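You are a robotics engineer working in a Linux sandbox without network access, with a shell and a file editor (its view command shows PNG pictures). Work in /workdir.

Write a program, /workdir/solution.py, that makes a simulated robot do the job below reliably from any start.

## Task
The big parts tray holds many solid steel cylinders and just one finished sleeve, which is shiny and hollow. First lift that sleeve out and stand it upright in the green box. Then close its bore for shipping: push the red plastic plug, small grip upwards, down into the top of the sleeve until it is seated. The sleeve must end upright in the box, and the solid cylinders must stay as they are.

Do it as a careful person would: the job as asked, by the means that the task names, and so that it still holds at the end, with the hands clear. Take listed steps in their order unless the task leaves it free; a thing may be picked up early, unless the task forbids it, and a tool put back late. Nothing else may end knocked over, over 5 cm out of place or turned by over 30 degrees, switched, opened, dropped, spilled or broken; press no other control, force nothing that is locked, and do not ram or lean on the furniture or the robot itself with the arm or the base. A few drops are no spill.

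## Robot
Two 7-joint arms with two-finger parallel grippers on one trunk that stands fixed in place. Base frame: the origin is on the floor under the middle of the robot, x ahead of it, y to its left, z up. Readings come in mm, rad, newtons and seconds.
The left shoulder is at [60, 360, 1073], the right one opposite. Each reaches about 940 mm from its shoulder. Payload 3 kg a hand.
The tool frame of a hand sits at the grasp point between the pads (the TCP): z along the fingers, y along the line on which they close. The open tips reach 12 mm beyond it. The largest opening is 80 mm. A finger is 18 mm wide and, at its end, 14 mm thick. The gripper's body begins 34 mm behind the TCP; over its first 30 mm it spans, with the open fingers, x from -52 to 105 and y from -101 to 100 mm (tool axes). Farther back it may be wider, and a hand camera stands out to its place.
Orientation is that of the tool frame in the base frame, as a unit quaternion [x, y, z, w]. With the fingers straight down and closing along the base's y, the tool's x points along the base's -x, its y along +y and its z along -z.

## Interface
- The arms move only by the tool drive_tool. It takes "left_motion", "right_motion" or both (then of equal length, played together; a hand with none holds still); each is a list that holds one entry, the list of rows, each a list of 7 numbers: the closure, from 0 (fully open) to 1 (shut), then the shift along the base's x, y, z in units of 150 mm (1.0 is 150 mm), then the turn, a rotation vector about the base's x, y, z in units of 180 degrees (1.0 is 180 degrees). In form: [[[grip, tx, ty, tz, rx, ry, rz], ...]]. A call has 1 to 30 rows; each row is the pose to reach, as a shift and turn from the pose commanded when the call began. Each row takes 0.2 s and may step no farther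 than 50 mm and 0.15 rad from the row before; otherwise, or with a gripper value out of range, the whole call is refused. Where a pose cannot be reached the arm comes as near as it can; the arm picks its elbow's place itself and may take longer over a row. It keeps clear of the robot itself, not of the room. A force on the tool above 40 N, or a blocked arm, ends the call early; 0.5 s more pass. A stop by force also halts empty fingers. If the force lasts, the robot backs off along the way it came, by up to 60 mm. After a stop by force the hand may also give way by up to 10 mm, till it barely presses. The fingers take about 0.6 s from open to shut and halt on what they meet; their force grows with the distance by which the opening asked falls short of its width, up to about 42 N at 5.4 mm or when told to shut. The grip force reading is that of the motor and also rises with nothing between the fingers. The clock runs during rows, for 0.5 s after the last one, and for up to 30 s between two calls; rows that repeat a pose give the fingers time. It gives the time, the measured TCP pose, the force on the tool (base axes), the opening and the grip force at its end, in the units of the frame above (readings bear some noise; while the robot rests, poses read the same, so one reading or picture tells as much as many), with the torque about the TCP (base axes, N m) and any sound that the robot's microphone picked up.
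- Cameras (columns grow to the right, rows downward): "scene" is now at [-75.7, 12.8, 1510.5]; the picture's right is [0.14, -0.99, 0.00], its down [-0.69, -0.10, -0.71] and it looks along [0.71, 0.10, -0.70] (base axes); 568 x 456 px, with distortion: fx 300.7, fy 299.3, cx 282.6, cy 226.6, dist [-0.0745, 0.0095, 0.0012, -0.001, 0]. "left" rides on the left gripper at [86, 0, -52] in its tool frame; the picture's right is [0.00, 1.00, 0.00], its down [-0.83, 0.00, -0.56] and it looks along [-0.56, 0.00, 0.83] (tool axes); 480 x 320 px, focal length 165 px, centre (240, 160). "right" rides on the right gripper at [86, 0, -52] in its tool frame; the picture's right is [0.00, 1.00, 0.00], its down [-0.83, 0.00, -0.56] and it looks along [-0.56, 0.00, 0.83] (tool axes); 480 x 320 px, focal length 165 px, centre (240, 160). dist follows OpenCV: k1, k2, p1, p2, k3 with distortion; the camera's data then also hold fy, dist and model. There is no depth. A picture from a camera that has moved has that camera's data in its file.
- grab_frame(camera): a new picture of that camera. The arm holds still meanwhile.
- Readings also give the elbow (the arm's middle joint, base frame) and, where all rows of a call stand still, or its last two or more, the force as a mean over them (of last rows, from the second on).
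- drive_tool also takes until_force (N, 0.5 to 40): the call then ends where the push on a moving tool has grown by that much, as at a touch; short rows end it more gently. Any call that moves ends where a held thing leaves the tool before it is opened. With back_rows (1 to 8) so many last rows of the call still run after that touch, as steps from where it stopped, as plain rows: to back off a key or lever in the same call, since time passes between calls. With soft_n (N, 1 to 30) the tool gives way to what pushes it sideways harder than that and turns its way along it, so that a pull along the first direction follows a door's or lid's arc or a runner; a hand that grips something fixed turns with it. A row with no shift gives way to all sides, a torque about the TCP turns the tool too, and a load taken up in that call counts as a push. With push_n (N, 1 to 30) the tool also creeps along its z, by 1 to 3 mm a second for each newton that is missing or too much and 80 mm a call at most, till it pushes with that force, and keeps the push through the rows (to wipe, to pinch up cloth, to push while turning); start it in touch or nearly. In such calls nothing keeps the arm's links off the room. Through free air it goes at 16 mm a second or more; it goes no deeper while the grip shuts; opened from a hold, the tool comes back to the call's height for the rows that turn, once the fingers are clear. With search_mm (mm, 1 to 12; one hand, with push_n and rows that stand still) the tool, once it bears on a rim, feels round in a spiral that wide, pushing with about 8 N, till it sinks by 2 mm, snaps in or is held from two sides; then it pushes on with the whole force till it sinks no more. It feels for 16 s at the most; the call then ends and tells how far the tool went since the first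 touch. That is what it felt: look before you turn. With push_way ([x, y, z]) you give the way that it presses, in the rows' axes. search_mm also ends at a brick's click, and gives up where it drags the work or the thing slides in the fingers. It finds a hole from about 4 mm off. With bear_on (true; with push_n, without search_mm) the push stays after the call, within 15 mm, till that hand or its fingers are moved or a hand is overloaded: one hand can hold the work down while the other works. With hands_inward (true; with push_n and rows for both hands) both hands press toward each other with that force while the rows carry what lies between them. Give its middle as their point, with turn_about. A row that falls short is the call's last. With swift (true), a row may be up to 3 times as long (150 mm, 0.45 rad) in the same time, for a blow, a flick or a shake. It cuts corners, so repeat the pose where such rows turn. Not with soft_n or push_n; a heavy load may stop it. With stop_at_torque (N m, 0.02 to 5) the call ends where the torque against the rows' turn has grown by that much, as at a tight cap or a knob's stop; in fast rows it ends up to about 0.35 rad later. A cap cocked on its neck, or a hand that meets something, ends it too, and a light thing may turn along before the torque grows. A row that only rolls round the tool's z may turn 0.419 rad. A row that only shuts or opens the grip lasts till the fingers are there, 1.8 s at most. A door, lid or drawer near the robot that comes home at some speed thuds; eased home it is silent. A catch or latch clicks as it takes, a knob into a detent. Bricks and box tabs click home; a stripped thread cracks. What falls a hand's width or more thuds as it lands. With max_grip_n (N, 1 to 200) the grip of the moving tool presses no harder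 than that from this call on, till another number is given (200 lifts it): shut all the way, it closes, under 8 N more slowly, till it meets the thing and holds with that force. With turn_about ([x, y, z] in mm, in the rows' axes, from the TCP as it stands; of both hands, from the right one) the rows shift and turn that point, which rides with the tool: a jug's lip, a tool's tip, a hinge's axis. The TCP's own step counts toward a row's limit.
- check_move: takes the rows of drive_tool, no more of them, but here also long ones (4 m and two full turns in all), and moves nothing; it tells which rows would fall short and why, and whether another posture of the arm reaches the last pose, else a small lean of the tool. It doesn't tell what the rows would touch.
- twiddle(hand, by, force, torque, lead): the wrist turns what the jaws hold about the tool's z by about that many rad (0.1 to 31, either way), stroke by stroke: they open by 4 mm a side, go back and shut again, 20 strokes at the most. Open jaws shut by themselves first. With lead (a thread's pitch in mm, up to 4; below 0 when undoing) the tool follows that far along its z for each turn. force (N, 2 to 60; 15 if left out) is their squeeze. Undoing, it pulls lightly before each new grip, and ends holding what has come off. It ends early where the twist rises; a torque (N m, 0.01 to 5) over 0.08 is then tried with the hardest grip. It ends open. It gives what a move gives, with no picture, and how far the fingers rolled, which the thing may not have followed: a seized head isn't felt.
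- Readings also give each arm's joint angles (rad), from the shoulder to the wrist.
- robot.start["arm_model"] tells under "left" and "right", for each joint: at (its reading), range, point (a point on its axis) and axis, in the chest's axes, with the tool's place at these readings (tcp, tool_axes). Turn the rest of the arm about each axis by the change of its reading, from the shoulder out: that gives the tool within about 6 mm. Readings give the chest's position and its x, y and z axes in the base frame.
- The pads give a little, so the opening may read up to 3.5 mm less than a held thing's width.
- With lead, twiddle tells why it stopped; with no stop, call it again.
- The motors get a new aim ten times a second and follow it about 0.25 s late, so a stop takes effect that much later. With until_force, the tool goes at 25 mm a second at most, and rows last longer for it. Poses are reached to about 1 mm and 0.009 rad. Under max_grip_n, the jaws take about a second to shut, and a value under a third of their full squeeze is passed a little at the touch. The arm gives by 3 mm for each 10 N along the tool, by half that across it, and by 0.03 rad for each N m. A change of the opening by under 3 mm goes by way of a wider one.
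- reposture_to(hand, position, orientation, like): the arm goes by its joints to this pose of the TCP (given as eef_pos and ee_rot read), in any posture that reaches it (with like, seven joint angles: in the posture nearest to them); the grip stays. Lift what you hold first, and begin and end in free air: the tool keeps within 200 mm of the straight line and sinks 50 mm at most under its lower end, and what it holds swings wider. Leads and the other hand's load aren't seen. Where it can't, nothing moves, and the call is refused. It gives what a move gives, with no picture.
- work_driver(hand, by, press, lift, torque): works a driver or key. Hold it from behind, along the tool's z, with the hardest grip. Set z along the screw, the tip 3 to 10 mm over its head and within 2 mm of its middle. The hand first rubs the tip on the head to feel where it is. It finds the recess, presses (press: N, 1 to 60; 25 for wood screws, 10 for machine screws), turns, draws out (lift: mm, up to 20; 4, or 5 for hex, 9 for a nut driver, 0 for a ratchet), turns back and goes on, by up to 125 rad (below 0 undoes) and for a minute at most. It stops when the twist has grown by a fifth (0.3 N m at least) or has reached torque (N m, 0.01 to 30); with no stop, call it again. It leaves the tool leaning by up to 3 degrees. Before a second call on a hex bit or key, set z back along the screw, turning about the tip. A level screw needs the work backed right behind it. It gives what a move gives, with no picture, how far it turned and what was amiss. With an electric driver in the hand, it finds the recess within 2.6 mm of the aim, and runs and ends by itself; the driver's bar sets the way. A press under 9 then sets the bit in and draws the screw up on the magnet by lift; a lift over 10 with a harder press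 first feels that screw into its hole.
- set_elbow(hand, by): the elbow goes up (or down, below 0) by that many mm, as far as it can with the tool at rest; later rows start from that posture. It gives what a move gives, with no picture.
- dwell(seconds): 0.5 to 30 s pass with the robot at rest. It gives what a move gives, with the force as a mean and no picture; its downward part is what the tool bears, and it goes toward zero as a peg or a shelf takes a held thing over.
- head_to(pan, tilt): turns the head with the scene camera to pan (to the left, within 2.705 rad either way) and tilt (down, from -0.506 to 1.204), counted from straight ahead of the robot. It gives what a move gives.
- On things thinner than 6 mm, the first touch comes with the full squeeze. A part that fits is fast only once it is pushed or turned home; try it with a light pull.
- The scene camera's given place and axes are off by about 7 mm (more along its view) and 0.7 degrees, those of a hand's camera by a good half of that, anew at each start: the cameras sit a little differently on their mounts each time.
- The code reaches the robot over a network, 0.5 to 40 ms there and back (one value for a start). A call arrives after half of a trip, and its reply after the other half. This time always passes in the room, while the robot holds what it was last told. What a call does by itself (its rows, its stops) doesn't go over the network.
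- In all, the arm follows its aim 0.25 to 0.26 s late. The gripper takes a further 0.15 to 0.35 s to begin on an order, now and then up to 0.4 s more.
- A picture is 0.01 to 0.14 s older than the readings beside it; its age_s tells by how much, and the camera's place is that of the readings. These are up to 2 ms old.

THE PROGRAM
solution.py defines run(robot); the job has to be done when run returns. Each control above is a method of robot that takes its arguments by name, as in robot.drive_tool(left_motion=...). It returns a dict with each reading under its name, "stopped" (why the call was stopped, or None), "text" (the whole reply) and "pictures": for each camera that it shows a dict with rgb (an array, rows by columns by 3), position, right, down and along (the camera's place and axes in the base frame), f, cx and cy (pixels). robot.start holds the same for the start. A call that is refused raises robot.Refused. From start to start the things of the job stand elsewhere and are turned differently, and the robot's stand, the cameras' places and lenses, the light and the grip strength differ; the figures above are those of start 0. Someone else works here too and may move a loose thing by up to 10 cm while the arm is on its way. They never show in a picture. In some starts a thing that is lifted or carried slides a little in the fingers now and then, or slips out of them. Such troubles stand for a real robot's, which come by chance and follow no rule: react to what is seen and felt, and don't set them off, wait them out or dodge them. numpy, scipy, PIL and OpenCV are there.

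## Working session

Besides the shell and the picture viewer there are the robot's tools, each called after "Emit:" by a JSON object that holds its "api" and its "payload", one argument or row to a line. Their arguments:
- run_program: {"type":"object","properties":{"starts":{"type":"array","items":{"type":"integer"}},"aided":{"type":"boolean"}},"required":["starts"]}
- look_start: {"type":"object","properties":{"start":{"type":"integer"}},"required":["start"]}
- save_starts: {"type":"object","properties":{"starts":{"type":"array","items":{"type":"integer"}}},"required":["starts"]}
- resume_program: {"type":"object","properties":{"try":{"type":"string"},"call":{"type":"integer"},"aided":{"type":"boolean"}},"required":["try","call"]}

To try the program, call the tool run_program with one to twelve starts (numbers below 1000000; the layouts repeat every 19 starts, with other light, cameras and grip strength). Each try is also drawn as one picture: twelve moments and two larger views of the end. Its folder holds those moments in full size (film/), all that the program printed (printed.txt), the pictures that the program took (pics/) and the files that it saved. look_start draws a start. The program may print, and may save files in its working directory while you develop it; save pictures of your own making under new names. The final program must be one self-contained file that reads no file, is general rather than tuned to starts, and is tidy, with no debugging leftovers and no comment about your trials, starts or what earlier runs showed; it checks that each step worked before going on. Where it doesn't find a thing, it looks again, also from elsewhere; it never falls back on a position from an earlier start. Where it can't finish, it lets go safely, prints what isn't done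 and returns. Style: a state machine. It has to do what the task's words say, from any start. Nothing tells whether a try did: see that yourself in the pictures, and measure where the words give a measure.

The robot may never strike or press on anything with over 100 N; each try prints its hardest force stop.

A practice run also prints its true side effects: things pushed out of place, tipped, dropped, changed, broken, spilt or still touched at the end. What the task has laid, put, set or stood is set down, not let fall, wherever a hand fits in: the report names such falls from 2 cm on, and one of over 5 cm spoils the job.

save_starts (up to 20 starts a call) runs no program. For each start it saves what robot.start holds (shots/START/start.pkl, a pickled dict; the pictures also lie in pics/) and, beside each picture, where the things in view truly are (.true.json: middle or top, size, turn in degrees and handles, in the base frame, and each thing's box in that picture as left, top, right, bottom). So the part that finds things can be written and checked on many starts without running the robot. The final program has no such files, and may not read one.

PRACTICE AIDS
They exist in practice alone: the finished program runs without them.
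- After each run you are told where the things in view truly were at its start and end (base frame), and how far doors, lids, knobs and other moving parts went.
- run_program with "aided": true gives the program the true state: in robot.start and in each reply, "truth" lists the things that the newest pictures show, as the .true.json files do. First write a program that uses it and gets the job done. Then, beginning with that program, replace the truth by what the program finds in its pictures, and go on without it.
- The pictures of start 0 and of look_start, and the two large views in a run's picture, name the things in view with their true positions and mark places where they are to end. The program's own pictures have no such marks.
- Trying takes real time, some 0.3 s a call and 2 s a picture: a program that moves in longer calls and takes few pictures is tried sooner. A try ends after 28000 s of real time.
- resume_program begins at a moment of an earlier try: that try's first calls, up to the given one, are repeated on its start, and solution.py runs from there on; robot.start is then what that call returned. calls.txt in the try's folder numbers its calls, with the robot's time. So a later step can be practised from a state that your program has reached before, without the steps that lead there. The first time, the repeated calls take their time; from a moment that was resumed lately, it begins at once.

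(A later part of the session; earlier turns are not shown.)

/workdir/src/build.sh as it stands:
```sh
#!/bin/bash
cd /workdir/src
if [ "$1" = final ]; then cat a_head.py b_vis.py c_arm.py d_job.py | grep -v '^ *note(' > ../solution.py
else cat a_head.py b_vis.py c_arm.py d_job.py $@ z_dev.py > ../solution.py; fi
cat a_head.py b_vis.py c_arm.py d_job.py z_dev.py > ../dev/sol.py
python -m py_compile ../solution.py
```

```bash
cd /workdir; cat src/d_job.py; cat src/z_dev.py
```

```text
# ----------------------------------------------------------------------------------------------------- the job

class Job:
    """The state machine: each state is a method that returns the next state."""

    VISITS = 30

    def __init__(self, robot):
        self.robot = robot
        self.arms = [Arm(robot, side) for side in ("right", "left")]
        self.bench, self.first_views = Bench(), {}
        self.box = self.sleeve = self.plug = None
        self.held = self.picked_from = None
        self.leads, self.ruled_out, self.failed_grasps = [], [], []
        self.sleeve_placed = self.plug_seated = False

    def run(self):
        state, visits = self.start, Counter()
        while state:
            visits[state.__name__] += 1
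            note("STATE", state.__name__)
            if visits[state.__name__] > self.VISITS and state != self.finish:
                print("Stopping: the step", state.__name__, "keeps failing.")
                state = self.finish
            try:
                state = state()
            except self.robot.Refused as refusal:
                print("Stopping: a move was refused:", refusal)
                state = None if state == self.finish else self.finish

    # Looking

    def use_arm(self, *places):
        """Take the arm that is nearest to all of the places, and park the other."""
        self.arm = min(self.arms, key=lambda arm: max(apart(arm.shoulder, place) for place in places))
        for arm in self.arms:
            if arm is not self.arm:
                arm.park()
        return self.arm

    def overview(self):
        return View(self.robot.grab_frame(camera="scene")["pictures"]["scene"])

    def view_from(self, lookout):
        arm = self.use_arm(PARK[lookout[0]])
        arm.rise(CARRY_Z)
        arm.width = 80.0
        return arm.look_at(np.append(lookout[1:], BENCH_Z), (0, 0, LOOKOUT_Z - BENCH_Z))

    def views(self):
        """Pictures of the bench from one place after another."""
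        yield self.overview()
        yield from map(self.view_from, LOOKOUTS + MORE_LOOKOUTS)

    def floor_at(self, place):
        return BOX_FLOOR_Z if outside_box(place, self.box) < 0 else BENCH_Z

    def worth_a_look(self, place):
        reach = min(apart(arm.shoulder, place) for arm in self.arms)
        return reach < 900 and all(apart(place, other) > 25 for other in [*self.ruled_out, *self.bench.blanks])

    def see_box(self, view):
        box = find_box(view)
        if box is not None:
            self.box = box
        return box is not None

    def see_sleeve(self, view, near):
        """Update the sleeve's pose if the picture shows it, standing or lying, round that place."""
        odds, sleeve = max(find_standing_sleeve(view, near, 115),
                           find_lying_sleeve(view, near, 100, self.floor_at(near)), key=lambda found: found[0])
        seen = odds > 0 and all(apart(middle_of(sleeve), blank) > 25 for blank in self.bench.blanks)
        if seen:
            self.sleeve = sleeve
        return seen

    def see_rim(self, view):
        self.see_box(view)
        rim = find_rim_in_box(view, self.box)
        if rim is not None:
            self.sleeve = Pose(rim - SLEEVE_HEIGHT * UP, UP)
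        return rim is not None

    def see_plug(self, view, within):
        """Update the plug's pose if the picture shows it near the place where it was."""
        plugs = [plug for plug in find_plugs(view, self.floor_at(self.plug.foot))
                 if apart(plug.foot, self.plug.foot) < within]
        if plugs:
            self.plug = plugs[0]
        note("plug", plugs)
        return bool(plugs)

    # Planning

    def clearance(self, points):
        """Least distance from the points to the solid cylinders, the box's walls and the part not being handled."""
        posts = [(*blank, 18.0, TOPS_Z + 2) for blank in self.bench.blanks]
        if self.sleeve_placed:
            posts.append((*self.sleeve.foot[:2], 18.0, self.sleeve.foot[2] + SLEEVE_HEIGHT))
        elif self.plug:
            posts.append((*self.plug.foot[:2], 18.0, BENCH_Z + PLUG_HEIGHT))
        posts = np.reshape(posts, (-1, 1, 4))
        gaps = np.maximum(apart(points, posts) - posts[..., 2], points[:, 2] - posts[..., 3])
        walls = np.maximum(np.abs(outside_box(points, self.box) + 1.5) - 1.5, points[:, 2] - BENCH_Z - BOX_SIZE[2])
        return gaps.min(initial=walls.min())

    def doubt(self, pos, angles):
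        """A penalty for each grasp of the same kind that has failed."""
        return sum(10 for p, a in self.failed_grasps if apart(p, pos) < 12 and np.allclose(a, angles, atol=0.2))

    def plan_upright_grasp(self, pos, opening):
        """Angles with which the hand clears its neighbours there and also reaches the box; or None."""
        arm, goal = self.arm, np.append(self.box[:2], pos[2])
        options = []
        for angles in product(np.linspace(-1.5, 1.5, 13), np.arange(0, 0.4, 0.07)):
            if arm.reaches(pos, angles) and arm.reaches(goal, (arm.bearing(goal), angles[1])):
                room = self.clearance(hand_at(pos, angles, opening))
                merit = min(room, 12) + 2 * min(room, 2) - 2 * abs(angles[0]) - 25 * angles[1]
                options.append((merit - self.doubt(pos, angles), angles))
        return max(options)[1] if options else None

    def grasps(self, pose, parts, holds):
        """Ways to take the thing, best first: roomy, deep, and fit to stand it upright."""
        arm, options = self.arm, []
        for along, turn, width in holds:
            hold = pose.foot + along * pose.axis
            square = np.arctan2(-pose.axis[1], -pose.axis[0]) + turn
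            yaw = arm.nearest_yaw(square, hold)
            askew = np.linalg.norm(heading(yaw) - heading(square))
            for lean, shallow, slack in product(np.arange(-0.72, 0.6, 0.18), (-2, 1, 4, 8), (10, 20)):
                rot, opening = tool_rotation(square, lean), min(width + slack + 20 * askew, 80.0)
                pos = hold - shallow * rot.apply(UP)
                hand = hand_at(pos, (yaw, lean), opening)
                if askew > 0.4 or hand[:, 2].min() < self.floor_at(hold) + 1 or not arm.reaches(pos, (yaw, lean)):
                    continue
                held = Pose(rot.inv().apply(pose.foot - pos), rot.inv().apply(pose.axis))
                stand, room = standing_lean(held, parts, opening), self.clearance(hand)
                merit = min(room, 6) + 5 * min(room, 1) - 0.6 * shallow + slack / 5 - 8 * askew - 5 * abs(lean - 0.2)
                if stand is not None:
                    merit += 20 - 80 * (1 - tool_rotation(0, stand).apply(held.axis)[2])
                options.append((merit - self.doubt(pos, (yaw, lean)),
                                Grasp(pos, (yaw, lean), opening, width, held, stand)))
        return [grasp for _, grasp in sorted(options, key=lambda option: -option[0])]

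    def set_down_poses(self, grasp, parts):
        """Hand poses, handiest first, that stand the thing on a clear spot or else lay it well in the open."""
        arm, stands = self.arm, grasp.standing_lean is not None
        lean = grasp.standing_lean if stands else grasp.angles[1]
        spots = self.bench.level_spots()
        costs = (apart(spots, grasp.pos) + 2 * np.maximum(apart(spots, arm.shoulder) - 660, 0)
                 + 600 * self.bench.plan.at(self.bench.void(200), spots))
        tried = []
        for spot in spots[np.argsort(costs)]:
            if outside_box(spot, self.box) < 0 or any(apart(spot, other) < 45 for other in tried):
                continue
            if self.clearance(np.array([[*spot, BENCH_Z]])) < (50 if stands else 85):
                continue
            tried.append(spot)

            def awkwardness(yaw):
                outward = tool_rotation(yaw, lean).apply(grasp.held.axis) @ heading(arm.bearing(spot))
                return abs(yaw - grasp.angles[0]) + (0 if stands else 8 * max(outward, -0.3))

            poses = []
            for yaw in sorted(arm.yaws(spot), key=awkwardness):
                rot = tool_rotation(yaw, lean)
                lowest = rot.apply(np.vstack(parts(grasp.held)))[:, 2].min()
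                pos = np.append(spot - rot.apply(grasp.held.foot + 15 * grasp.held.axis)[:2], BENCH_Z - lowest)
                if arm.reaches(pos, (yaw, lean)) and self.clearance(hand_at(pos, (yaw, lean), grasp.width + 16)) > 10:
                    poses.append((pos, (yaw, lean)))
            yield from poses[:6:2]

    def plan_shift(self, pose, parts, holds):
        """A grasp, and a hand pose at which to set the thing down, that the arm can go through; or None."""
        tried = []
        for grasp in self.grasps(pose, parts, holds):
            if len(tried) == 6 or any(np.allclose(grasp.angles, angles, atol=0.3) for angles in tried):
                continue
            tried.append(grasp.angles)
            over = np.append(grasp.pos[:2], CARRY_Z)
            if not self.arm.can_follow([(over, grasp.angles), (grasp.pos, grasp.angles)]):
                continue
            for pos, angles in islice(self.set_down_poses(grasp, parts), 15):
                above = np.append(pos[:2], CARRY_Z)
                if self.arm.can_follow([(over, grasp.angles), (above, (angles[0], grasp.angles[1])), (pos, angles)]):
                    return grasp, pos, angles
        return None

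    def travel_height(self, grasp, parts, pos, angles):
        """Just above the bench if the straight way to that pose is clear; else above all that stands there."""
        points = np.vstack([hand_points(grasp.width), *parts(grasp.held)])
        start, turned = np.append(grasp.pos[:2], grasp.angles), np.array([*pos[:2], angles[0], grasp.angles[1]])
        way = np.vstack([np.linspace(start, turned, 25), np.linspace(turned, np.append(pos[:2], angles), 8)])
        swept = np.vstack([tool_rotation(*knot[2:]).apply(points) + [*knot[:2], 0] for knot in way])
        z = BENCH_Z + 20 - swept[:, 2].min()
        borne = self.bench.plan.at(self.bench.void(60), way).max() < 0.1
        return z if borne and self.clearance(swept + z * UP) > 12 else CARRY_Z

    # Handling

    def carry(self, goal, width, angles):
        """Take the held thing there, if need be by a detour that has the bench under it. False if it was lost."""
        arm, void = self.arm, self.bench.void(60)

        def risk(via):
            total = 0.0
            for a, b in ((arm.pos[:2], via), (via, goal[:2])):
                way = np.linspace(a, b, 30)
                over_blanks = (apart(way[:, None], self.bench.blanks) < 45).any(axis=1)
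                total += apart(a, b) * np.mean(1 + 12 * self.bench.plan.at(void, way) + 3 * over_blanks)
            return total

        middle = (arm.pos[:2] + goal[:2]) / 2
        vias = [via for via in Plan(middle, 200, 25).xy.reshape(-1, 2)
                if goal[2] == CARRY_Z and arm.reaches(np.append(via, CARRY_Z), (arm.bearing(via), arm.angles[1]))]
        via = min(vias + [middle], key=risk)
        if arm.holds(width) and risk(via) < 0.9 * risk(middle):
            share = apart(arm.pos, via) / (apart(arm.pos, via) + apart(via, goal))
            arm.move(np.append(via, goal[2]), arm.angles + share * (angles - arm.angles), step=25.0)
        if arm.holds(width):
            arm.move(goal, angles, step=25.0)
        return arm.holds(width)

    def close_on(self, pos, angles, width):
        """Shut the fingers if the hand has come down far enough. Returns whether they hold the thing."""
        arm, opening = self.arm, self.arm.width
        if np.linalg.norm(arm.pos - pos) < 8:
            arm.set_fingers(0.0)
        if arm.holds(width):
            self.picked_from, self.ruled_out, self.failed_grasps = (arm.pos, arm.angles), [], []
            return True
        self.failed_grasps.append((pos, angles))
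        self.let_go(opening)
        return False

    def let_go(self, width):
        self.arm.set_fingers(width)
        self.picked_from = None
        self.arm.rise(CARRY_Z, step=20.0)

    def put_back(self):
        """Set the held thing down where it was taken from."""
        arm, (pos, angles) = self.arm, self.picked_from
        arm.rise(CARRY_Z, step=15.0)
        arm.place([*pos[:2], CARRY_Z], angles, within=2.0, step=25.0)
        arm.lower(pos - 6 * UP, 3)
        self.let_go(min(arm.opening + 18, 80.0))

    def shift(self, parts, grasp, pos, angles):
        """Take the thing and set it down at that pose of the hand. Returns where to look for it then."""
        arm, z = self.arm, self.travel_height(grasp, parts, pos, angles)
        note("shift", grasp.pos, np.degrees(grasp.angles), grasp.opening, grasp.width, "to", pos, np.degrees(angles), z)
        arm.width = grasp.opening
        arm.move(np.append(grasp.pos[:2], CARRY_Z), grasp.angles)
        arm.place(grasp.pos + 60 * UP, within=1.5, step=20.0)
        arm.lower(grasp.pos, 4)
        if not self.close_on(grasp.pos, grasp.angles, grasp.width):
            return grasp.pos
        arm.rise(z, step=15.0)
        above = np.append(pos[:2], z)
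        if self.carry(above, grasp.width, (angles[0], grasp.angles[1])) and arm.place(above, angles, within=3.0):
            touched = arm.lower(pos - 14 * UP, 4)
            note("touchdown", touched, arm.pos - pos)
            if touched and arm.holds(grasp.width) and arm.pos[2] < pos[2] + 12:
                released = arm.pos + arm.rot.apply(grasp.held.foot + 15 * grasp.held.axis)
                arm.set_fingers(min(grasp.width + 16, 80.0))
                arm.move(arm.pos - 15 * arm.rot.apply(UP), step=8.0)
                self.let_go(arm.width)
                return released
        if arm.holds(grasp.width):
            self.put_back()
        else:
            self.let_go(50.0)
        return arm.pos

    def sleeve_lost(self, near):
        self.let_go(50.0)
        self.sleeve_placed, self.leads = False, [near]
        return self.approach_sleeve

    def plug_lost(self):
        self.plug = Pose(np.append(self.arm.pos[:2], BENCH_Z), UP)
        self.let_go(40.0)
        return self.approach_plug

    # States

    def start(self):
        for arm in self.arms:
            self.bench.add(arm.look(self.robot.start["pictures"][arm.side]))
        self.arms[1].park()
        return self.search_box

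    def search_box(self):
        if any(self.see_box(view) for view in self.views()):
            return self.search_sleeve
        print("The green box was not found.")
        return self.finish

    def search_sleeve(self):
        """Survey the bench for a standing sleeve, and for anything that was not there at the first survey."""
        plan = self.bench.plan
        bores, changes = Pool(plan, 0), Pool(plan, 0)
        for count, lookout in enumerate(LOOKOUTS + MORE_LOOKOUTS, 1):
            view = self.view_from(lookout)
            self.bench.add(view)
            if lookout is LOOKOUTS[1]:
                self.see_box(view)
                self.plug = next(iter(find_plugs(view)), None)
            bores.add(view, np.clip(bore_score(view, plan) / 10, -0.1, 1))
            changes.add(view, change_score(view, self.first_views.setdefault(lookout, view), plan))
            score = np.maximum(bores.mean, changes.mean - 0.1)
            self.leads = [place for place in plan.peaks(score, 0.12, 50) if self.worth_a_look(place)]
            note("survey", count, plan.at(score, np.reshape(self.leads, (-1, 2))), np.array(self.leads).tolist())
            if self.leads and count >= len(LOOKOUTS):
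                return self.approach_sleeve
        print("The sleeve was not found.")
        return self.finish

    def approach_sleeve(self):
        """Look at the next lead from close above, until the sleeve is where the hand has gone to."""
        if not self.leads:
            return self.search_sleeve
        lead = place = self.leads.pop(0)
        arm = self.use_arm(place, self.box)
        if apart(arm.shoulder, place) > 850:
            arm = self.use_arm(place)
        arm.width = 56.0
        offsets = [(45, 0, 85), (70, 20, 100)]
        for _ in range(5):
            view = arm.look_at(np.append(place[:2], TOPS_Z), offsets[0])
            self.see_box(view)
            if self.see_sleeve(view, place):
                if apart(middle_of(self.sleeve), place) < 15:
                    return self.grasp_sleeve if self.sleeve.axis[2] > 0.9 else self.shift_sleeve
                place = middle_of(self.sleeve)
            elif offsets.pop(0) and not offsets:
                break
        self.ruled_out.append(lead)
        return self.approach_sleeve

    def grasp_sleeve(self):
        arm, top = self.arm, self.sleeve.foot + SLEEVE_HEIGHT * UP
        pos = top - 18 * UP
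        angles = self.plan_upright_grasp(pos, arm.width)
        if angles is None:
            return self.shift_sleeve
        self.leads = [top]
        arm.place(top + 25 * UP, angles, within=2.0, step=20.0)
        if find_standing_sleeve(arm.look(), top, 9)[0] < -3:
            arm.rise(CARRY_Z)
            return self.approach_sleeve
        arm.lower(pos, 5)
        if not self.close_on(pos, angles, SLEEVE_WIDTH):
            return self.approach_sleeve
        arm.rise(CARRY_Z, step=15.0)
        return self.carry_sleeve if arm.holds(SLEEVE_WIDTH) else self.sleeve_lost(arm.pos)

    def shift_sleeve(self):
        """Stand the sleeve on a handy spot; where it lies too cramped for that, first lay it in the open."""
        upright = [(SLEEVE_HEIGHT - 16, turn, SLEEVE_WIDTH) for turn in np.arange(0, 6.2, 0.4)]
        for arm in sorted(self.arms, key=lambda arm: apart(arm.shoulder, self.sleeve.foot)):
            self.use_arm(arm.shoulder)
            plan = self.plan_shift(self.sleeve, sleeve_parts, upright if self.sleeve.axis[2] > 0.9 else SLEEVE_HOLDS)
            if plan:
                self.leads = [self.shift(sleeve_parts, *plan)]
                return self.approach_sleeve
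        print("The sleeve is out of reach.")
        return self.finish

    def carry_sleeve(self):
        arm = self.arm
        lean = arm.angles[1]
        goal = np.append(self.box[:2], CARRY_Z)
        yaw = 0.0 if arm.reaches(np.append(self.box[:2], TOPS_Z - 16), (0, lean)) else arm.bearing(goal)
        if not self.carry(goal, SLEEVE_WIDTH, (yaw, lean)):
            return self.sleeve_lost(arm.pos)
        if self.see_box(arm.look()) or self.see_box(self.overview()):
            return self.set_sleeve_down if apart(self.box, goal) < 8 else self.carry_sleeve
        self.put_back()
        return self.search_box

    def set_sleeve_down(self):
        arm, middle = self.arm, self.box[:2]
        touched = arm.lower(np.append(middle, TOPS_Z - 26), 5)
        if not arm.holds(SLEEVE_WIDTH):
            return self.sleeve_lost(middle)
        if not touched or arm.pos[2] > TOPS_Z + 15:
            arm.rise(CARRY_Z, step=15.0)
            return self.carry_sleeve
        self.sleeve = Pose(np.append(middle, BOX_FLOOR_Z), UP)
        self.let_go(50.0)
        return self.check_sleeve

    def check_sleeve(self):
        for offset in ((20, 0, 80), (45, 0, 110)):
            if self.see_rim(self.arm.look_at(self.sleeve.foot + SLEEVE_HEIGHT * UP, offset)):
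                self.sleeve_placed = True
                return self.search_plug
        return self.sleeve_lost(self.sleeve.foot)

    def search_plug(self):
        for arm in self.arms:
            arm.park()
        for view in self.views():
            for plug in find_plugs(view):
                if self.worth_a_look(plug.foot):
                    self.plug = plug
                    return self.approach_plug
        print("The plug was not found.")
        return self.finish

    def approach_plug(self):
        """Look from close above, until the plug is where the hand has gone to."""
        lead = self.plug.foot
        arm = self.use_arm(lead, self.box)
        arm.width = 40.0
        offsets = [(50, 0, 110), (95, 20, 110), (10, -30, 110)]
        for _ in range(6):
            aim = self.plug.foot
            view = arm.look_at(np.append(aim[:2], BENCH_Z + PLUG_HEIGHT), offsets[0])
            self.see_box(view)
            if self.see_plug(view, 160):
                if apart(self.plug.foot, aim) < 25 and self.floor_at(self.plug.foot) == self.floor_at(aim):
                    return self.grasp_plug if self.plug.axis[2] > 0.9 else self.shift_plug
            elif offsets.pop(0) and not offsets:
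                break
        self.ruled_out.append(lead)
        return self.search_plug

    def grasp_plug(self):
        arm, aim = self.arm, self.plug.foot
        arm.width = 32.0
        angles = self.plan_upright_grasp(aim + PLUG_HEIGHT * UP, arm.width)
        if angles is None:
            return self.shift_plug
        pos = aim + (PLUG_HEIGHT + 0.5 + 9 * np.sin(angles[1])) * UP
        arm.move(pos + 35 * UP, angles, step=20.0)
        if not plug_is_at(arm.look(), self.plug):
            arm.rise(CARRY_Z)
            return self.approach_plug
        if not arm.lower(pos + 2 * UP, 4):
            arm.place(pos)
        if not self.close_on(pos, angles, GRIP_WIDTH):
            return self.approach_plug
        self.held = Pose(arm.rot.inv().apply(aim - arm.pos) * [1, 0, 1], arm.rot.inv().apply(UP))
        arm.rise(CARRY_Z, step=15.0)
        return self.aim_plug if arm.holds(GRIP_WIDTH) else self.plug_lost()

    def shift_plug(self):
        """Stand the plug on a handy spot; where it lies too cramped for that, first lay it in the open."""
        upright = [(PLUG_HEIGHT + 2, turn, GRIP_WIDTH) for turn in np.arange(0, 6.2, 0.4)]
        for arm in sorted(self.arms, key=lambda arm: apart(arm.shoulder, self.plug.foot)):
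            self.use_arm(arm.shoulder)
            plan = self.plan_shift(self.plug, plug_parts, upright if self.plug.axis[2] > 0.9 else PLUG_HOLDS)
            if plan:
                self.plug = Pose(self.shift(plug_parts, *plan), UP)
                return self.approach_plug
        print("The plug is out of reach.")
        return self.finish

    def aim_plug(self):
        """Measure the bore and the held plug in one picture."""
        arm = self.arm
        for offset in ((55, 0, 75), (30, 0, 110)):
            view = arm.look_at(self.sleeve.foot + SLEEVE_HEIGHT * UP, offset, arm.angles[1])
            if not arm.holds(GRIP_WIDTH):
                return self.plug_lost()
            aim = self.sleeve.foot
            if self.see_rim(view):
                held = find_held_plug(view, arm.pos, arm.rot, self.held)
                note("held", self.held, held)
                if held is None:
                    self.put_back()
                    return self.approach_plug
                self.held = held
                return self.insert_plug if apart(self.sleeve.foot, aim) < 10 else self.aim_plug
        self.put_back()
        return self.check_sleeve

    def insert_plug(self):
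        arm, top = self.arm, self.sleeve.foot + SLEEVE_HEIGHT * UP

        def depth():
            return top[2] - (arm.pos + arm.rot.apply(self.held.foot))[2]

        mouth = top - tool_rotation(*arm.angles).apply(self.held.foot)
        arm.move(mouth + 25 * UP, step=20.0)
        if arm.holds(GRIP_WIDTH):
            arm.place(mouth + 6 * UP, within=1.0, step=10.0)
        touched = arm.holds(GRIP_WIDTH) and arm.lower(mouth - (PLUG_SHAFT + 8) * UP, 4)
        note("touch", touched, depth())
        if touched and arm.holds(GRIP_WIDTH) and depth() < 6:
            arm.press(10, search_mm=5)
            note("searched", depth(), arm.reading["text"])
        if touched and arm.holds(GRIP_WIDTH) and depth() > 6:
            arm.press(12)
            note("pressed", depth())
        if not arm.holds(GRIP_WIDTH):
            return self.plug_lost()
        if touched and abs(depth() - PLUG_SHAFT) < 4:
            self.plug = Pose(arm.pos + arm.rot.apply(self.held.foot), UP)
            arm.ease_off()
            self.let_go(20.0)
            return self.check_plug
        arm.rise(CARRY_Z, step=10.0)
        return self.aim_plug

    def check_plug(self):
        """Measure from two directions how high the plug stands, and press it home if it stands proud."""
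        seat = np.append(self.plug.foot[:2], BOX_FLOOR_Z + SLEEVE_HEIGHT - PLUG_SHAFT)
        self.arm.width = 50.0
        places, slants = [], []
        for offset in ((-10, 0, 65), (55, 0, 75)):
            view = self.arm.look_at(seat + PLUG_SHAFT * UP, offset)
            plugs = [plug for plug in find_plugs(view, seat[2], tilts=(0.0,)) if apart(plug.foot, seat) < 30]
            if not plugs:
                return self.check_sleeve
            sight = plugs[0].foot + PLUG_FLANGE * UP - view.origin
            places.append(plugs[0].foot)
            slants.append(sight / sight[2])
        proud = (places[1] - places[0]) @ (slants[0] - slants[1]) / np.sum((slants[0] - slants[1]) ** 2)
        note("final", proud, places)
        self.plug = Pose(places[1] + proud * slants[1], UP)
        self.plug_seated = abs(proud) < 3.5
        if self.plug_seated:
            return self.finish
        return self.press_plug_home if 0 < proud < PLUG_SHAFT - 3 else self.check_sleeve

    def press_plug_home(self):
        arm, grip = self.arm, self.plug.foot + PLUG_HEIGHT * UP
        arm.set_fingers(0.0)
        arm.place(grip + 22 * UP, step=15.0)
        if arm.lower(grip - 10 * UP, 4):
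            arm.press(12)
        arm.rise(CARRY_Z, step=15.0)
        return self.check_plug

    def finish(self):
        if self.picked_from:
            self.put_back()
        for arm in self.arms:
            arm.park()
        if not self.sleeve_placed:
            print("Not done: the sleeve does not stand in the green box.")
        if not self.plug_seated:
            print("Not done: the plug is not seated in the sleeve.")


def run(robot):
    Job(robot).run()


import pickle as _pk, traceback as _tb, time as _tm
_o=[];_log=[];_st=['start']
def note(*a):
    if a[0]=='STATE': _st[0]=a[1]
    with np.printoptions(precision=2,suppress=True): _o.append(' '.join(('%.2f'%x if isinstance(x,(float,np.floating)) else str(x)) for x in a))
class _Rec:
    def __init__(s,r):
        s.r=r;s.start=r.start;s.Refused=r.Refused;s.last=r.start
        _log.append(dict(tag='start',r=r.start,pictures=r.start.get('pictures',{}),truth=r.start.get('truth',[])))
    def __getattr__(s,n): return getattr(s.r,n)
    def drive_tool(s,**k):
        r=s.r.drive_tool(**k);s.last=r;h='left' if 'left_motion' in k else 'right'
        e=Rotation.from_quat(r[h+'_ee_rot'])*FINGERS_DOWN.inv()
        note('   %.1f'%r['clock'],h[0],r[h+'_eef_pos'],np.round(e.as_euler('ZYX',degrees=True)).tolist(),'F',r[h+'_wrist_force'],'op',r[h+'_opening'],{a:b for a,b in k.items() if 'motion' not in a} or '',r['stopped'] or '')
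        return r
    def grab_frame(s,camera):
        r=s.r.grab_frame(camera=camera)
        _log.append(dict(tag=_st[0],cam=camera,r={k:v for k,v in s.last.items() if k not in('pictures','truth')},pictures=r['pictures'],truth=r.get('truth',[])))
        note('   pic',len(_log)-1,camera,[(t['name'][-4:],t['centre'],t['tilt']) for t in r.get('truth',[]) if t['name'] in('turned sleeve','bore plug','parts box')])
        return r
_run=run
def run(robot):
    try: _run(_Rec(robot))
    except Exception: print(_tb.format_exc())
    finally:
        _pk.dump(_log,open('log.pkl','wb'));open('out.txt','w').write('\n'.join(_o)+'\n')
```

```bash
cd /workdir; cat dev/brief.py dev/show.sh dev/rec.sh dev/lib.py dev/holds.py; cat src/p3.py; nproc; free -g
```

```text
import sys,glob,re
for r in sorted(glob.glob('/workdir/runs/'+sys.argv[1]+'*')):
    o=[]
    for l in open(r+'/out.txt'):
        l=l.strip()
        if l.startswith('STATE'):
            a=l.split()[1].split('_');o.append('|'+a[0][:3]+a[-1][0].upper())
        elif l.startswith(('survey','bore','rim','touch','pressed','searched','final','lying','spot')):
            a=l.split();o.append(a[0][:2]+':'+(a[2] if a[0] in('survey','touch') else a[1]))
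        elif 'left the tool' in l: o.append('SLIP')
        elif 'stopped' in l and 'until_force' not in l and 'push_n' not in l: o.append('STOP')
    print(r.split('_')[-1],' '.join(o))
#!/bin/bash
# show.sh run from to (regex)
sed -e "s/array//g; s/np.float64//g; s/\(\.[0-9]\)[0-9]*/\1/g; s/\([0-9]\)\.[0-9]\?\([],)]\)/\1\2/g; s/stopped in row/STOP/; s/ (.* hand): the / /; s/'//g; s/  */ /g" /workdir/runs/$1/out.txt | awk "/$2/{f=1} f{print} /$3/{if(f)exit}" | cut -c1-${4:-130}
for f in /workdir/runs/$1*; do echo == $f; grep -E "^grasp|^spot|^touchdown|left the tool|40 N|blocked|pic.*scene" $f/out.txt | sed -e "s/array//g; s/np.float64//g; s/, ('plug.*//; s/Grasp(pos=//; s/\(\.[0-9][0-9]\)[0-9]*/\1/g; s/F \[.*the held/SLIP/" | cut -c1-${2:-130}; done
import pickle,cv2,numpy as np,glob
def load(run): return pickle.load(open(f'{run}/log.pkl','rb'))
def sheet(items,out,cols=3,sc=1.0,crop=None):
    ims=[]
    for name,rgb in items:
        im=np.ascontiguousarray(rgb[...,::-1]) if rgb.ndim==3 else cv2.cvtColor(rgb,cv2.COLOR_GRAY2BGR)
        if crop: im=im[crop[1]:crop[3],crop[0]:crop[2]]
        im=cv2.resize(im,None,fx=sc,fy=sc,interpolation=cv2.INTER_CUBIC)
        cv2.putText(im,str(name),(4,14),0,.45,(0,0,0),3);cv2.putText(im,str(name),(4,14),0,.45,(0,255,255),1)
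        ims.append(im)
    h=max(i.shape[0] for i in ims);w=max(i.shape[1] for i in ims)
    ims=[cv2.copyMakeBorder(i,0,h-i.shape[0],0,w-i.shape[1],0) for i in ims]
    while len(ims)%cols: ims.append(ims[0]*0)
    cv2.imwrite(out,np.vstack([np.hstack(ims[i:i+cols]) for i in range(0,len(ims),cols)]))
from scipy.spatial.transform import Rotation
def hand(e,h): r=e['r'];return np.array(r[h+'_eef_pos']),Rotation.from_quat(r[h+'_ee_rot']),r[h+'_opening']
def tru(e,n):
    for t in e['truth']:
        if t['name']==n: return t
GX=[667,775,841,949,1014,1123,1188];GY=[277,169,99,-10,-79,-188,-258,-367,-438,-546]
GRID=np.array([(x,y) for x in GX for y in GY if x>800 or y>-100],float)
def true_blanks(L):
    T=np.array([t['centre'][:2] for e in L for t in e['truth'] if t['name']=='steel blank'])
    best=min(((np.linalg.norm(T[:,None]-(GRID+[dx,dy]),axis=2).min(1).mean(),dx,dy) for dx in(-50,0,50,100) for dy in(-50,0,50)))
    return GRID+best[1:],best
import os
def views(run,L=None):
    import sol
    L=L or load(run);f=run+'/mounts.pkl'
    if os.path.exists(f): M=pickle.load(open(f,'rb'))
    else:
        M={'left':[],'right':[]}
        for e in L:
            for c,p in e['pictures'].items():
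                if c in M and len(M[c])<5 and e['r'][c+'_opening']>38:
                    q,err=sol.measure_mount(sol.View(p),*hand(e,c))
                    if q>.5:M[c].append(err)
        pickle.dump(M,open(f,'wb'))
    def get(i,c=None):
        e=L[i];c=c or e['cam'];v=sol.View(e['pictures'][c])
        if c in M:
            if M[c]: v.remount(np.median(M[c],axis=0))
            v.hide_hand(*hand(e,c))
        return v
    get.M=M
    return L,get
def true_sleeve(e):
    t=tru(e,'turned sleeve');b=tru(e,'sleeve bore')
    if not t: return None,None
    c=np.array(t['centre'])
    if t['tilt']<20: return c,np.array([0,0,1.])
    if not b: return c,None
    a=np.array(b.get('top',b.get('centre')))-c
    return c,a/np.linalg.norm(a)
import sys,glob,re,numpy as np
for pat in sys.argv[1:]:
  for r in sorted(glob.glob('/workdir/runs/'+pat+'*')):
    o=[];hold=None;st='';prev={}
    for l in open(r+'/out.txt'):
        if l.startswith('STATE'): st=l.split()[1]
        if l.startswith('grasp Grasp'): st='lying'
        m=re.match(r'\s+([\d.]+) ([lr]) \[(.*?)\].* op ([\d.]+)',l)
        if not m: continue
        t=float(m[1]);p=np.array(eval(m[3]));op=float(m[4]);h=m[2]
        if hold is None and h in prev and prev[h]-op>6 and np.linalg.norm(p-pp)<3 and op>5: hold=[st[-5:],t,0,op,p[2]]
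        elif hold:
            hold[2]+=np.linalg.norm(p-pp)
            if op<2 or op>hold[3]+5:
                o.append('%s(z%.0f w%.0f) %.0fs %.0fmm %s'%(hold[0],hold[4],hold[3],t-hold[1],hold[2],'SLIP' if op<2 else 'ok'));hold=None
        prev[h]=op;pp=p
    if any('SLIP' in x for x in o): print(r.split('_')[-1],' | '.join(o))

def _T(n):
    for e in _log[::-1]:
        for t in e['truth']:
            if t['name']==n: return t
def _true_sleeve():
    t=_T('turned sleeve');b=_T('sleeve bore');c=np.array(t['centre'])
    ax=UP if t['tilt']<20 else unit(np.array(b.get('top',b.get('centre')))-c)
    return Pose(c-29*ax,ax)
def run(robot):
    j=Job(robot);rng=np.random.default_rng(int(abs(robot.start['pictures']['scene']['rgb'].sum()))%100000)
    j.start();j.search_box();note('STATE','before');j.search_sleeve();note('blanks',len(j.bench.blanks))
    j.plug=Pose(np.array(_T('bore plug')['centre'])-18*UP,UP);j.box=np.array([*_T('pass box')['top'][:2],np.radians(_T('pass box')['yaw'])])
    a=j.arm;sp=j.bench.level_spots();vd=j.bench.void();B=j.bench.blanks
    for n in range(8):
        note('STATE','fetch');j.sleeve=s=_true_sleeve();got=False
        if s.foot[2]<700: return
        if s.axis[2]>.5:
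            for k in range(2):
                if j.approach_sleeve()==j.grasp_sleeve and j.grasp_sleeve()==j.carry_sleeve: got=True;break
                j.sleeve=_true_sleeve()
                if j.sleeve.axis[2]<.5: break
        else:
            holds=[(29,0.,34),(29,0.,34),(29,np.pi,34),(29,1.571,58),(29,-1.571,58)]
            g=j.plan_lying_grasp(s,holds,(j.plug,36));note('grasp',g)
            if g is None: return
            a.width=g.opening;a.move(np.append(g.pos[:2],CARRY_Z),g.angles);a.place(g.pos+60*UP,within=2.,step=20.);a.lower(g.pos,4);note('short',a.pos-g.pos)
            a.set_fingers(0.);got=a.holds(g.width);a.rise(CARRY_Z,step=15.)
        a=j.arm
        if got:
            for _ in range(999):
                u=rng.random()
                if u<.12: p=j.box[:2]+rng.normal(0,12,2)
                elif u<.24: p=B[rng.integers(len(B))]+[rng.choice([-54,54]),rng.choice([-54,54])]
                elif u<.55: p=j.box[:2]+rng.uniform(-170,170,2)
                else: p=np.array([rng.uniform(620,850),rng.uniform(-450,0)])
                if -25<outside_box(p,j.box)<32 or apart(p,j.plug.foot)<70: continue
                if max(j.bench.plan.at(vd,p[None]+d)[0] for d in([0,0],[-30,0],[0,-25]))<.02 and a.reaches(np.append(p,745),(0,0)) and apart(B,p).min()>50 and p[1]<330: break
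            if s.axis[2]>.5:
                j.carry(np.append(p,CARRY_Z),34,np.array([0.,0.]));a.move(angles=(rng.uniform(-1.5,1.5),rng.choice([-.5,.5])))
            else:
                ang=np.array([a.nearest_yaw(rng.uniform(-3.14,3.14),p),0.]);ang[0]=np.clip(ang[0],-1.7,2.4)
                if j.carry(np.append(p,CARRY_Z),g.width,ang): a.move(np.append(p,775),step=12.,until_force=None) if False else a.lower(np.append(p,772),4)
        a.set_fingers(min(max(a.opening,34)+14,80.));j.picked_from=None;a.rise(CARRY_Z+20);a.move(angles=(0,0))
        note('STATE','after')
        if n in(1,3,5):
            for l in LOOKOUTS: j.view_from(l)
        else: a.width=80.;a.look_at(np.append(a.pos[:2],BENCH_Z),(60,0,245))
        s=_true_sleeve();c=s.foot+29*s.axis
        if c[2]<700: return
        note('STATE','close');a.width=56.
        a.look_at(np.append(c[:2]+rng.normal(0,25,2),TOPS_Z),(45,0,85))
        s=_true_sleeve();c=s.foot+29*s.axis
        a.look_at(np.append(c[:2]+rng.normal(0,3,2),TOPS_Z),(45,0,85))
2
               total        used        free      shared  buff/cache   available
Mem:               3           0           3           0           0           3
Swap:              0           0           0
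```

```bash
cd /workdir; src/build.sh; echo ok
```

```text
ok
```

Emit:
{"api": "run_program", "payload": {
  "starts": [2,8,46],
  "aided": true
}}

```text
start 2: the program ran to its end; ended at 94 s after 61 calls; force stops 0; side effects: none; picture: runs/018_start2/film.png
truly, at the start (base frame, mm): turned sleeve middle [647.0, -375.0, 769.0], turned 153.0 degrees; pass box top [502.0, 143.0, 739.0], turned -68.0 degrees; bore plug middle [380.0, 322.0, 753.0], turned 10.0 degrees; sleeve bore top [647.0, -375.0, 780.0], turned 69.0 degrees; steel blank middle [667.0, 169.0, 765.0], turned 123.0 degrees; steel blank middle [667.0, 277.0, 765.0], turned -68.0 degrees; steel blank middle [666.0, 99.0, 765.0], turned 153.0 degrees; steel blank middle [774.0, 168.0, 765.0], turned -58.0 degrees; steel blank middle [774.0, 277.0, 765.0], turned -100.0 degrees; steel blank middle [775.0, 99.0, 765.0], turned -33.0 degrees; parts box middle [502.0, 143.0, 762.0], turned -68.0 degrees; steel blank middle [840.0, 169.0, 765.0], turned 119.0 degrees; steel blank middle [840.0, 276.0, 765.0], turned 49.0 degrees; steel blank middle [841.0, 99.0, 765.0], turned -144.0 degrees; steel blank middle [666.0, -11.0, 765.0], turned -166.0 degrees; steel blank middle [775.0, -10.0, 765.0], turned 91.0 degrees
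truly, at the end (base frame, mm): turned sleeve middle [503.0, 144.0, 768.0], turned 153.0 degrees; pass box top [502.0, 143.0, 739.0], turned -68.0 degrees; bore plug middle [502.0, 144.0, 797.0], turned 10.0 degrees; sleeve bore top [503.0, 144.0, 779.0], turned 69.0 degrees; steel blank middle [667.0, 277.0, 765.0], turned -68.0 degrees; parts scale middle [735.0, 630.0, 744.0], turned -90.0 degrees; parts box middle [502.0, 143.0, 762.0], turned -68.0 degrees; steel blank middle [774.0, 277.0, 765.0], turned -100.0 degrees
truly, parts that move: parts scale tare button slides from 0 (shut) to 2 (open) mm: -0 at the start, -0 to -0 on the way, -0 at the end

start 8: the program ran to its end; ended at 90 s after 56 calls; force stops 0; side effects: none; picture: runs/018_start8/film.png
truly, at the start (base frame, mm): turned sleeve middle [745.0, -207.0, 764.0], turned -3.0 degrees; pass box top [470.0, 255.0, 739.0], turned -121.0 degrees; bore plug middle [636.0, 245.0, 753.0], turned 143.0 degrees; sleeve bore top [745.0, -207.0, 775.0], turned -87.0 degrees; parts box middle [470.0, 255.0, 762.0], turned -121.0 degrees; steel blank middle [717.0, 327.0, 765.0], turned -68.0 degrees; steel blank middle [717.0, 219.0, 765.0], turned 123.0 degrees; steel blank middle [716.0, 149.0, 765.0], turned 153.0 degrees; steel blank middle [824.0, 327.0, 765.0], turned -100.0 degrees; steel blank middle [717.0, -29.0, 765.0], turned 84.0 degrees; steel blank middle [825.0, 218.0, 765.0], turned -58.0 degrees; steel blank middle [891.0, -210.0, 765.0], turned 130.0 degrees; steel blank middle [716.0, 39.0, 765.0], turned -166.0 degrees; steel blank middle [825.0, 149.0, 765.0], turned -33.0 degrees; steel blank middle [891.0, -317.0, 765.0], turned -89.0 degrees;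 steel blank middle [892.0, -139.0, 765.0], turned 5.0 degrees
truly, at the end (base frame, mm): turned sleeve middle [472.0, 255.0, 768.0], turned -4.0 degrees; pass box top [470.0, 255.0, 739.0], turned -121.0 degrees; bore plug middle [473.0, 255.0, 797.0], turned 143.0 degrees; sleeve bore top [472.0, 255.0, 779.0], turned -87.0 degrees; parts box middle [470.0, 255.0, 762.0], turned -121.0 degrees; parts scale tare button middle [699.0, 625.0, 754.0], slid to -0.0 (shut 0.0, open 2.0); steel blank middle [717.0, 327.0, 765.0], turned -68.0 degrees; steel blank middle [717.0, 219.0, 765.0], turned 123.0 degrees
truly, parts that move: parts scale tare button slides from 0 (shut) to 2 (open) mm: -0 at the start, -0 to -0 on the way, -0 at the end

start 46: the program ran to its end; ended at 88 s after 56 calls; force stops 0; side effects: none; picture: runs/018_start46/film.png
truly, at the start (base frame, mm): turned sleeve middle [745.0, -207.0, 764.0], turned -3.0 degrees; pass box top [470.0, 255.0, 739.0], turned -121.0 degrees; bore plug middle [636.0, 245.0, 753.0], turned 143.0 degrees; sleeve bore top [745.0, -207.0, 775.0], turned -87.0 degrees; parts box middle [470.0, 255.0, 762.0], turned -121.0 degrees; steel blank middle [717.0, 327.0, 765.0], turned -68.0 degrees; steel blank middle [717.0, 219.0, 765.0], turned 123.0 degrees; steel blank middle [716.0, 149.0, 765.0], turned 153.0 degrees; steel blank middle [824.0, 327.0, 765.0], turned -100.0 degrees; steel blank middle [825.0, 218.0, 765.0], turned -58.0 degrees; steel blank middle [716.0, 39.0, 765.0], turned -166.0 degrees; steel blank middle [717.0, -29.0, 765.0], turned 84.0 degrees; steel blank middle [825.0, 149.0, 765.0], turned -33.0 degrees; steel blank middle [891.0, -210.0, 765.0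], turned 130.0 degrees; steel blank middle [891.0, -317.0, 765.0], turned -89.0 degrees; steel blank middle [892.0, -139.0, 765.0], turned 5.0 degrees
truly, at the end (base frame, mm): turned sleeve middle [473.0, 254.0, 768.0], turned -4.0 degrees; pass box top [470.0, 255.0, 739.0], turned -121.0 degrees; bore plug middle [473.0, 254.0, 797.0], turned 140.0 degrees; sleeve bore top [473.0, 254.0, 779.0], turned -87.0 degrees; parts box middle [470.0, 255.0, 762.0], turned -121.0 degrees; parts scale tare button middle [699.0, 625.0, 754.0], slid to -0.0 (shut 0.0, open 2.0); steel blank middle [717.0, 327.0, 765.0], turned -68.0 degrees; steel blank middle [717.0, 219.0, 765.0], turned 123.0 degrees
truly, parts that move: parts scale tare button slides from 0 (shut) to 2 (open) mm: -0 at the start, -0 to -0 on the way, -0 at the end
```

```bash
cd /workdir; python dev/brief.py 018; dev/show.sh 018_start2 'STATE start' 'xxxx' 150; cat runs/018*/printed.txt
```

```text
start2 |staS |seaB |seaS su:[0.52] su:[0.52] su:[0.52] su:[0.79] su:[0.94] |appS bo:15.19 ly:-4.60 |graS bo:6.39 |carS |setD |cheS ri:0.47 |seaP |appP |graP |appP |graP |aimP ri:0.67 |insP to:18.61 pr:18.91 |cheP fi:1.96 |finF
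start46 |staS |seaB |seaS su:[] su:[0.34] su:[0.64] su:[0.53] su:[0.57] |appS bo:7.93 ly:-3.84 |graS bo:6.64 |carS |setD |cheS ri:0.75 |seaP |appP |graP |aimP ri:0.67 |insP to:18.20 pr:18.30 |cheP fi:1.64 |finF
start8 |staS |seaB |seaS su:[] su:[] su:[0.47] su:[0.52] su:[0.39] |appS bo:6.61 ly:-5.64 |graS bo:5.28 |carS |setD |cheS ri:0.71 |seaP |appP |graP |aimP ri:0.70 |insP to:16.43 pr:16.43 |cheP fi:3.09 |finF
STATE start
 3.3 l [479, 482, 1029] [-0, 0, 0] F [-0, -0, 0] op 79.9 
STATE search_box
 pic 1 scene [(eeve, [647, -375, 769], 0), (plug, [380, 322, 753], 0), ( box, [502, 143, 762], 0)]
STATE search_sleeve
 6.3 r [449, -38, 979] [0, 0, 0] F [-0, 0, -0] op 79.8 
 pic 2 right [(eeve, [647, -375, 769], 0), (plug, [380, 322, 753], 0), ( box, [502, 143, 762], 0)]
survey 1 [0] [[650, -375]]
 9.4 r [450, 169, 980] [0, 0, -0] F [0, -0, 0] op 79.8 
 pic 3 right [(eeve, [647, -375, 769], 0), (plug, [380, 322, 753], 0), ( box, [502, 143, 762], 0)]
survey 2 [0] [[650, -375]]
 12.9 r [669, 39, 979] [-0, 0, -0] F [1, 0, 0] op 79.8 
 pic 4 right [(eeve, [647, -375, 769], 0), (plug, [380, 322, 753], 0), ( box, [502, 143, 762], 0)]
survey 3 [0] [[650, -375]]
 15.8 r [699, -180, 981] [0, -0, 0] F [0, 0, 0] op 79.8 
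 pic 5 right [(eeve, [647, -375, 769], 0), (plug, [380, 322, 753], 0)]
survey 4 [0] [[647, -375]]
 18.9 r [700, -400, 979] [-0, -0, 0] F [0, -0, -0] op 79.8 
 pic 6 right [(eeve, [647, -375, 769], 0), (plug, [380, 322, 753], 0)]
survey 5 [0] [[647, -375]]
STATE approach_sleeve
 21.0 r [692, -374, 880] [0, 0, 0] F [0, -0, 0] op 56.1 
 pic 7 right [(eeve, [647, -375, 769], 0), (plug, [380, 322, 753], 0)]
bore 15.1 [ 646.8 -375]
lying -4.6 [ 669.4 -347.9 752. ] 177.7
STATE grasp_sleeve
 23.0 r [647, -376, 820] [0, 0, 0] F [-0, -0, -0] op 56.1 
 pic 8 right [(eeve, [647, -375, 769], 0), (plug, [380, 322, 753], 0)]
bore 6.3 [ 648.5 -375]
 26.8 r [646, -375, 777] [0, 0, 0] F [0, -0, -0] op 56.1 {until_force: 5} 
 28.7 r [646, -375, 776] [0, 0, 0] F [-0, 0, -0] op 34.1 
 30.6 r [644, -375, 859] [0, 0, 0] F [0, -0, -3] op 34.1 
STATE carry_sleeve
 33.8 r [651, -91, 859] [-0, -0, 0] F [-0, 0, -2] op 34.1 
 36.9 r [506, 144, 861] [0, -0, -0] F [-1, 0, -2] op 34.1 
 pic 9 right [(eeve, [507, 145, 854], 0), (plug, [380, 322, 753], 0), ( box, [502, 143, 762], 0)]
STATE set_sleeve_down
 42.1 r [504, 143, 795] [0, -0, -0] F [-0, 0, -3] op 34.1 {until_force: 5} 
 44.3 r [502, 144, 775] [0, 0, -0] F [0, -0, -2] op 34.1 {until_force: 5} STOP 9 force on the tool changed by as much as was asked; the commanded pose
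 46.2 r [502, 144, 775] [0, 0, -0] F [-0, 0, 0] op 50.2 
 48.0 r [502, 144, 860] [-0, 0, 0] F [0, -0, -0] op 50.2 
STATE check_sleeve
 49.1 r [524, 143, 876] [0, -0, 0] F [0, -0, -0] op 50.2 
 pic 10 right [(eeve, [503, 144, 768], 0), (plug, [380, 322, 753], 0), ( box, [502, 143, 762], 0)]
rim 0.4 [501.3 144]
STATE search_plug
 50.1 r [525, 143, 898] [-0, -0, -0] F [-0, 0, 0] op 50.2 
 54.2 r [477, -400, 1031] [0, 0, 0] F [-0, -1, -0] op 79.9 
 pic 11 scene [(eeve, [503, 144, 768], 0), (plug, [380, 322, 753], 0), ( box, [502, 143, 762], 0)]
STATE approach_plug
 57.2 l [428, 318, 880] [-0, 0, 0] F [0, 0, -0] op 40.2 
 pic 12 left [(eeve, [503, 144, 768], 0), (plug, [380, 322, 753], 0), ( box, [502, 143, 762], 0)]
plug [Pose(foot=([379, 321, 735. ]), axis=([0, 0, 1]))]
STATE grasp_plug
 59.1 l [379, 321, 806] [-0, 0, 0] F [-0, 0, 0] op 32.0 
 pic 13 left [(eeve, [503, 144, 768], 0), (plug, [406, 365, 753], 0), ( box, [502, 143, 762], 0)]
 60.5 l [380, 320, 860] [0, 0, 0] F [-0, 0, -0] op 32.0 
STATE approach_plug
 61.8 l [429, 322, 881] [0, 0, 0] F [0, 0, 0] op 40.0 
 pic 14 left [(eeve, [503, 144, 768], 0), (plug, [406, 365, 753], 0), ( box, [502, 143, 762], 0)]
plug [Pose(foot=([405, 364, 735. ]), axis=([0, 0, 1]))]
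 63.3 l [452, 365, 879] [0, 0, 0] F [-0, 0, -0] op 40.0 
 pic 15 left [(eeve, [503, 144, 768], 0), (plug, [406, 365, 753], 0), ( box, [502, 143, 762], 0)]
plug [Pose(foot=([406. , 364, 735. ]), axis=([0, 0, 1]))]
STATE grasp_plug
 65.3 l [408, 365, 806] [0, 0, 0] F [0, 0, -0] op 31.8 
 pic 16 left [(eeve, [503, 144, 768], 0), (plug, [406, 365, 753], 0), ( box, [502, 143, 762], 0)]
 68.5 l [406, 363, 773] [0, 0, 0] F [0, 0, 0] op 31.8 {until_force: 4} 
 69.4 l [405, 365, 771] [0, 0, 0] F [0, -0, -0] op 31.8 
 71.3 l [405, 365, 771] [0, 0, 0] F [-0, -0, 1] op 10.9 
 73.3 l [405, 364, 859] [0, 0, 0] F [-1, 0, -0] op 10.9 
STATE aim_plug
 76.2 l [557, 144, 872] [0, 0, 0] F [-0, -0, -0] op 10.9 
 pic 17 left [(eeve, [503, 144, 768], 0), (plug, [557, 145, 854], 1), ( box, [502, 143, 762], 0)]
rim 0.6 [500.9 144]
held Pose(foot=([-0, -0. , 36]), axis=([ 0, 0, -1])) Pose(foot=([-0.2 , 0, 37]), axis=([ 0, 0, -1]))
STATE insert_plug
 77.6 l [502, 143, 859] [0, 0, 0] F [-0, 0, -0] op 10.9 
 78.7 l [501, 144, 840] [0, 0, 0] F [-0, -0, 0] op 10.9 
 81.3 l [501, 143, 815] [0, 0, 0] F [-0, -1, 0] op 10.9 {until_force: 4} STOP 10 force on the tool changed by as much as was asked; the commanded pose
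touch True 18.6
 83.2 l [502, 143, 815] [0, -0, -0] F [-0, 2, 11] op 10.9 {push_n: 12, push_way: [0, 0, -1]} 
pressed 18.9
 84.3 l [501, 143, 815] [0, -0, -0] F [-0, 1, 4] op 10.9 
 86.6 l [501, 143, 815] [0, -0, -0] F [-0, -1, 0] op 20.1 
 88.0 l [501, 143, 858] [-0, 0, -0] F [-0, -0, 0] op 20.1 
STATE check_plug
 88.9 l [492, 143, 861] [0, 0, 0] F [-0, 0, -0] op 50.1 
 pic 18 left [(eeve, [503, 144, 768], 0), (plug, [502, 144, 797], 0), ( box, [502, 143, 762], 0)]
 90.3 l [556, 144, 871] [0, -0, -0] F [-0, -0, 0] op 50.1 
 pic 19 left [(eeve, [503, 144, 768], 0), (plug, [502, 144, 797], 0), ( box, [502, 143, 762], 0)]
final 1.9 [([503, 144, 779. ]), ([502, 144, 779. ])]
STATE finish
 91.3 l [557, 144, 900] [0, -0, -0] F [0, 0, 0] op 50.1 
 94.2 l [480, 482, 1031] [-0, 0, 0] F [0, 1, 0] op 80.0 
```

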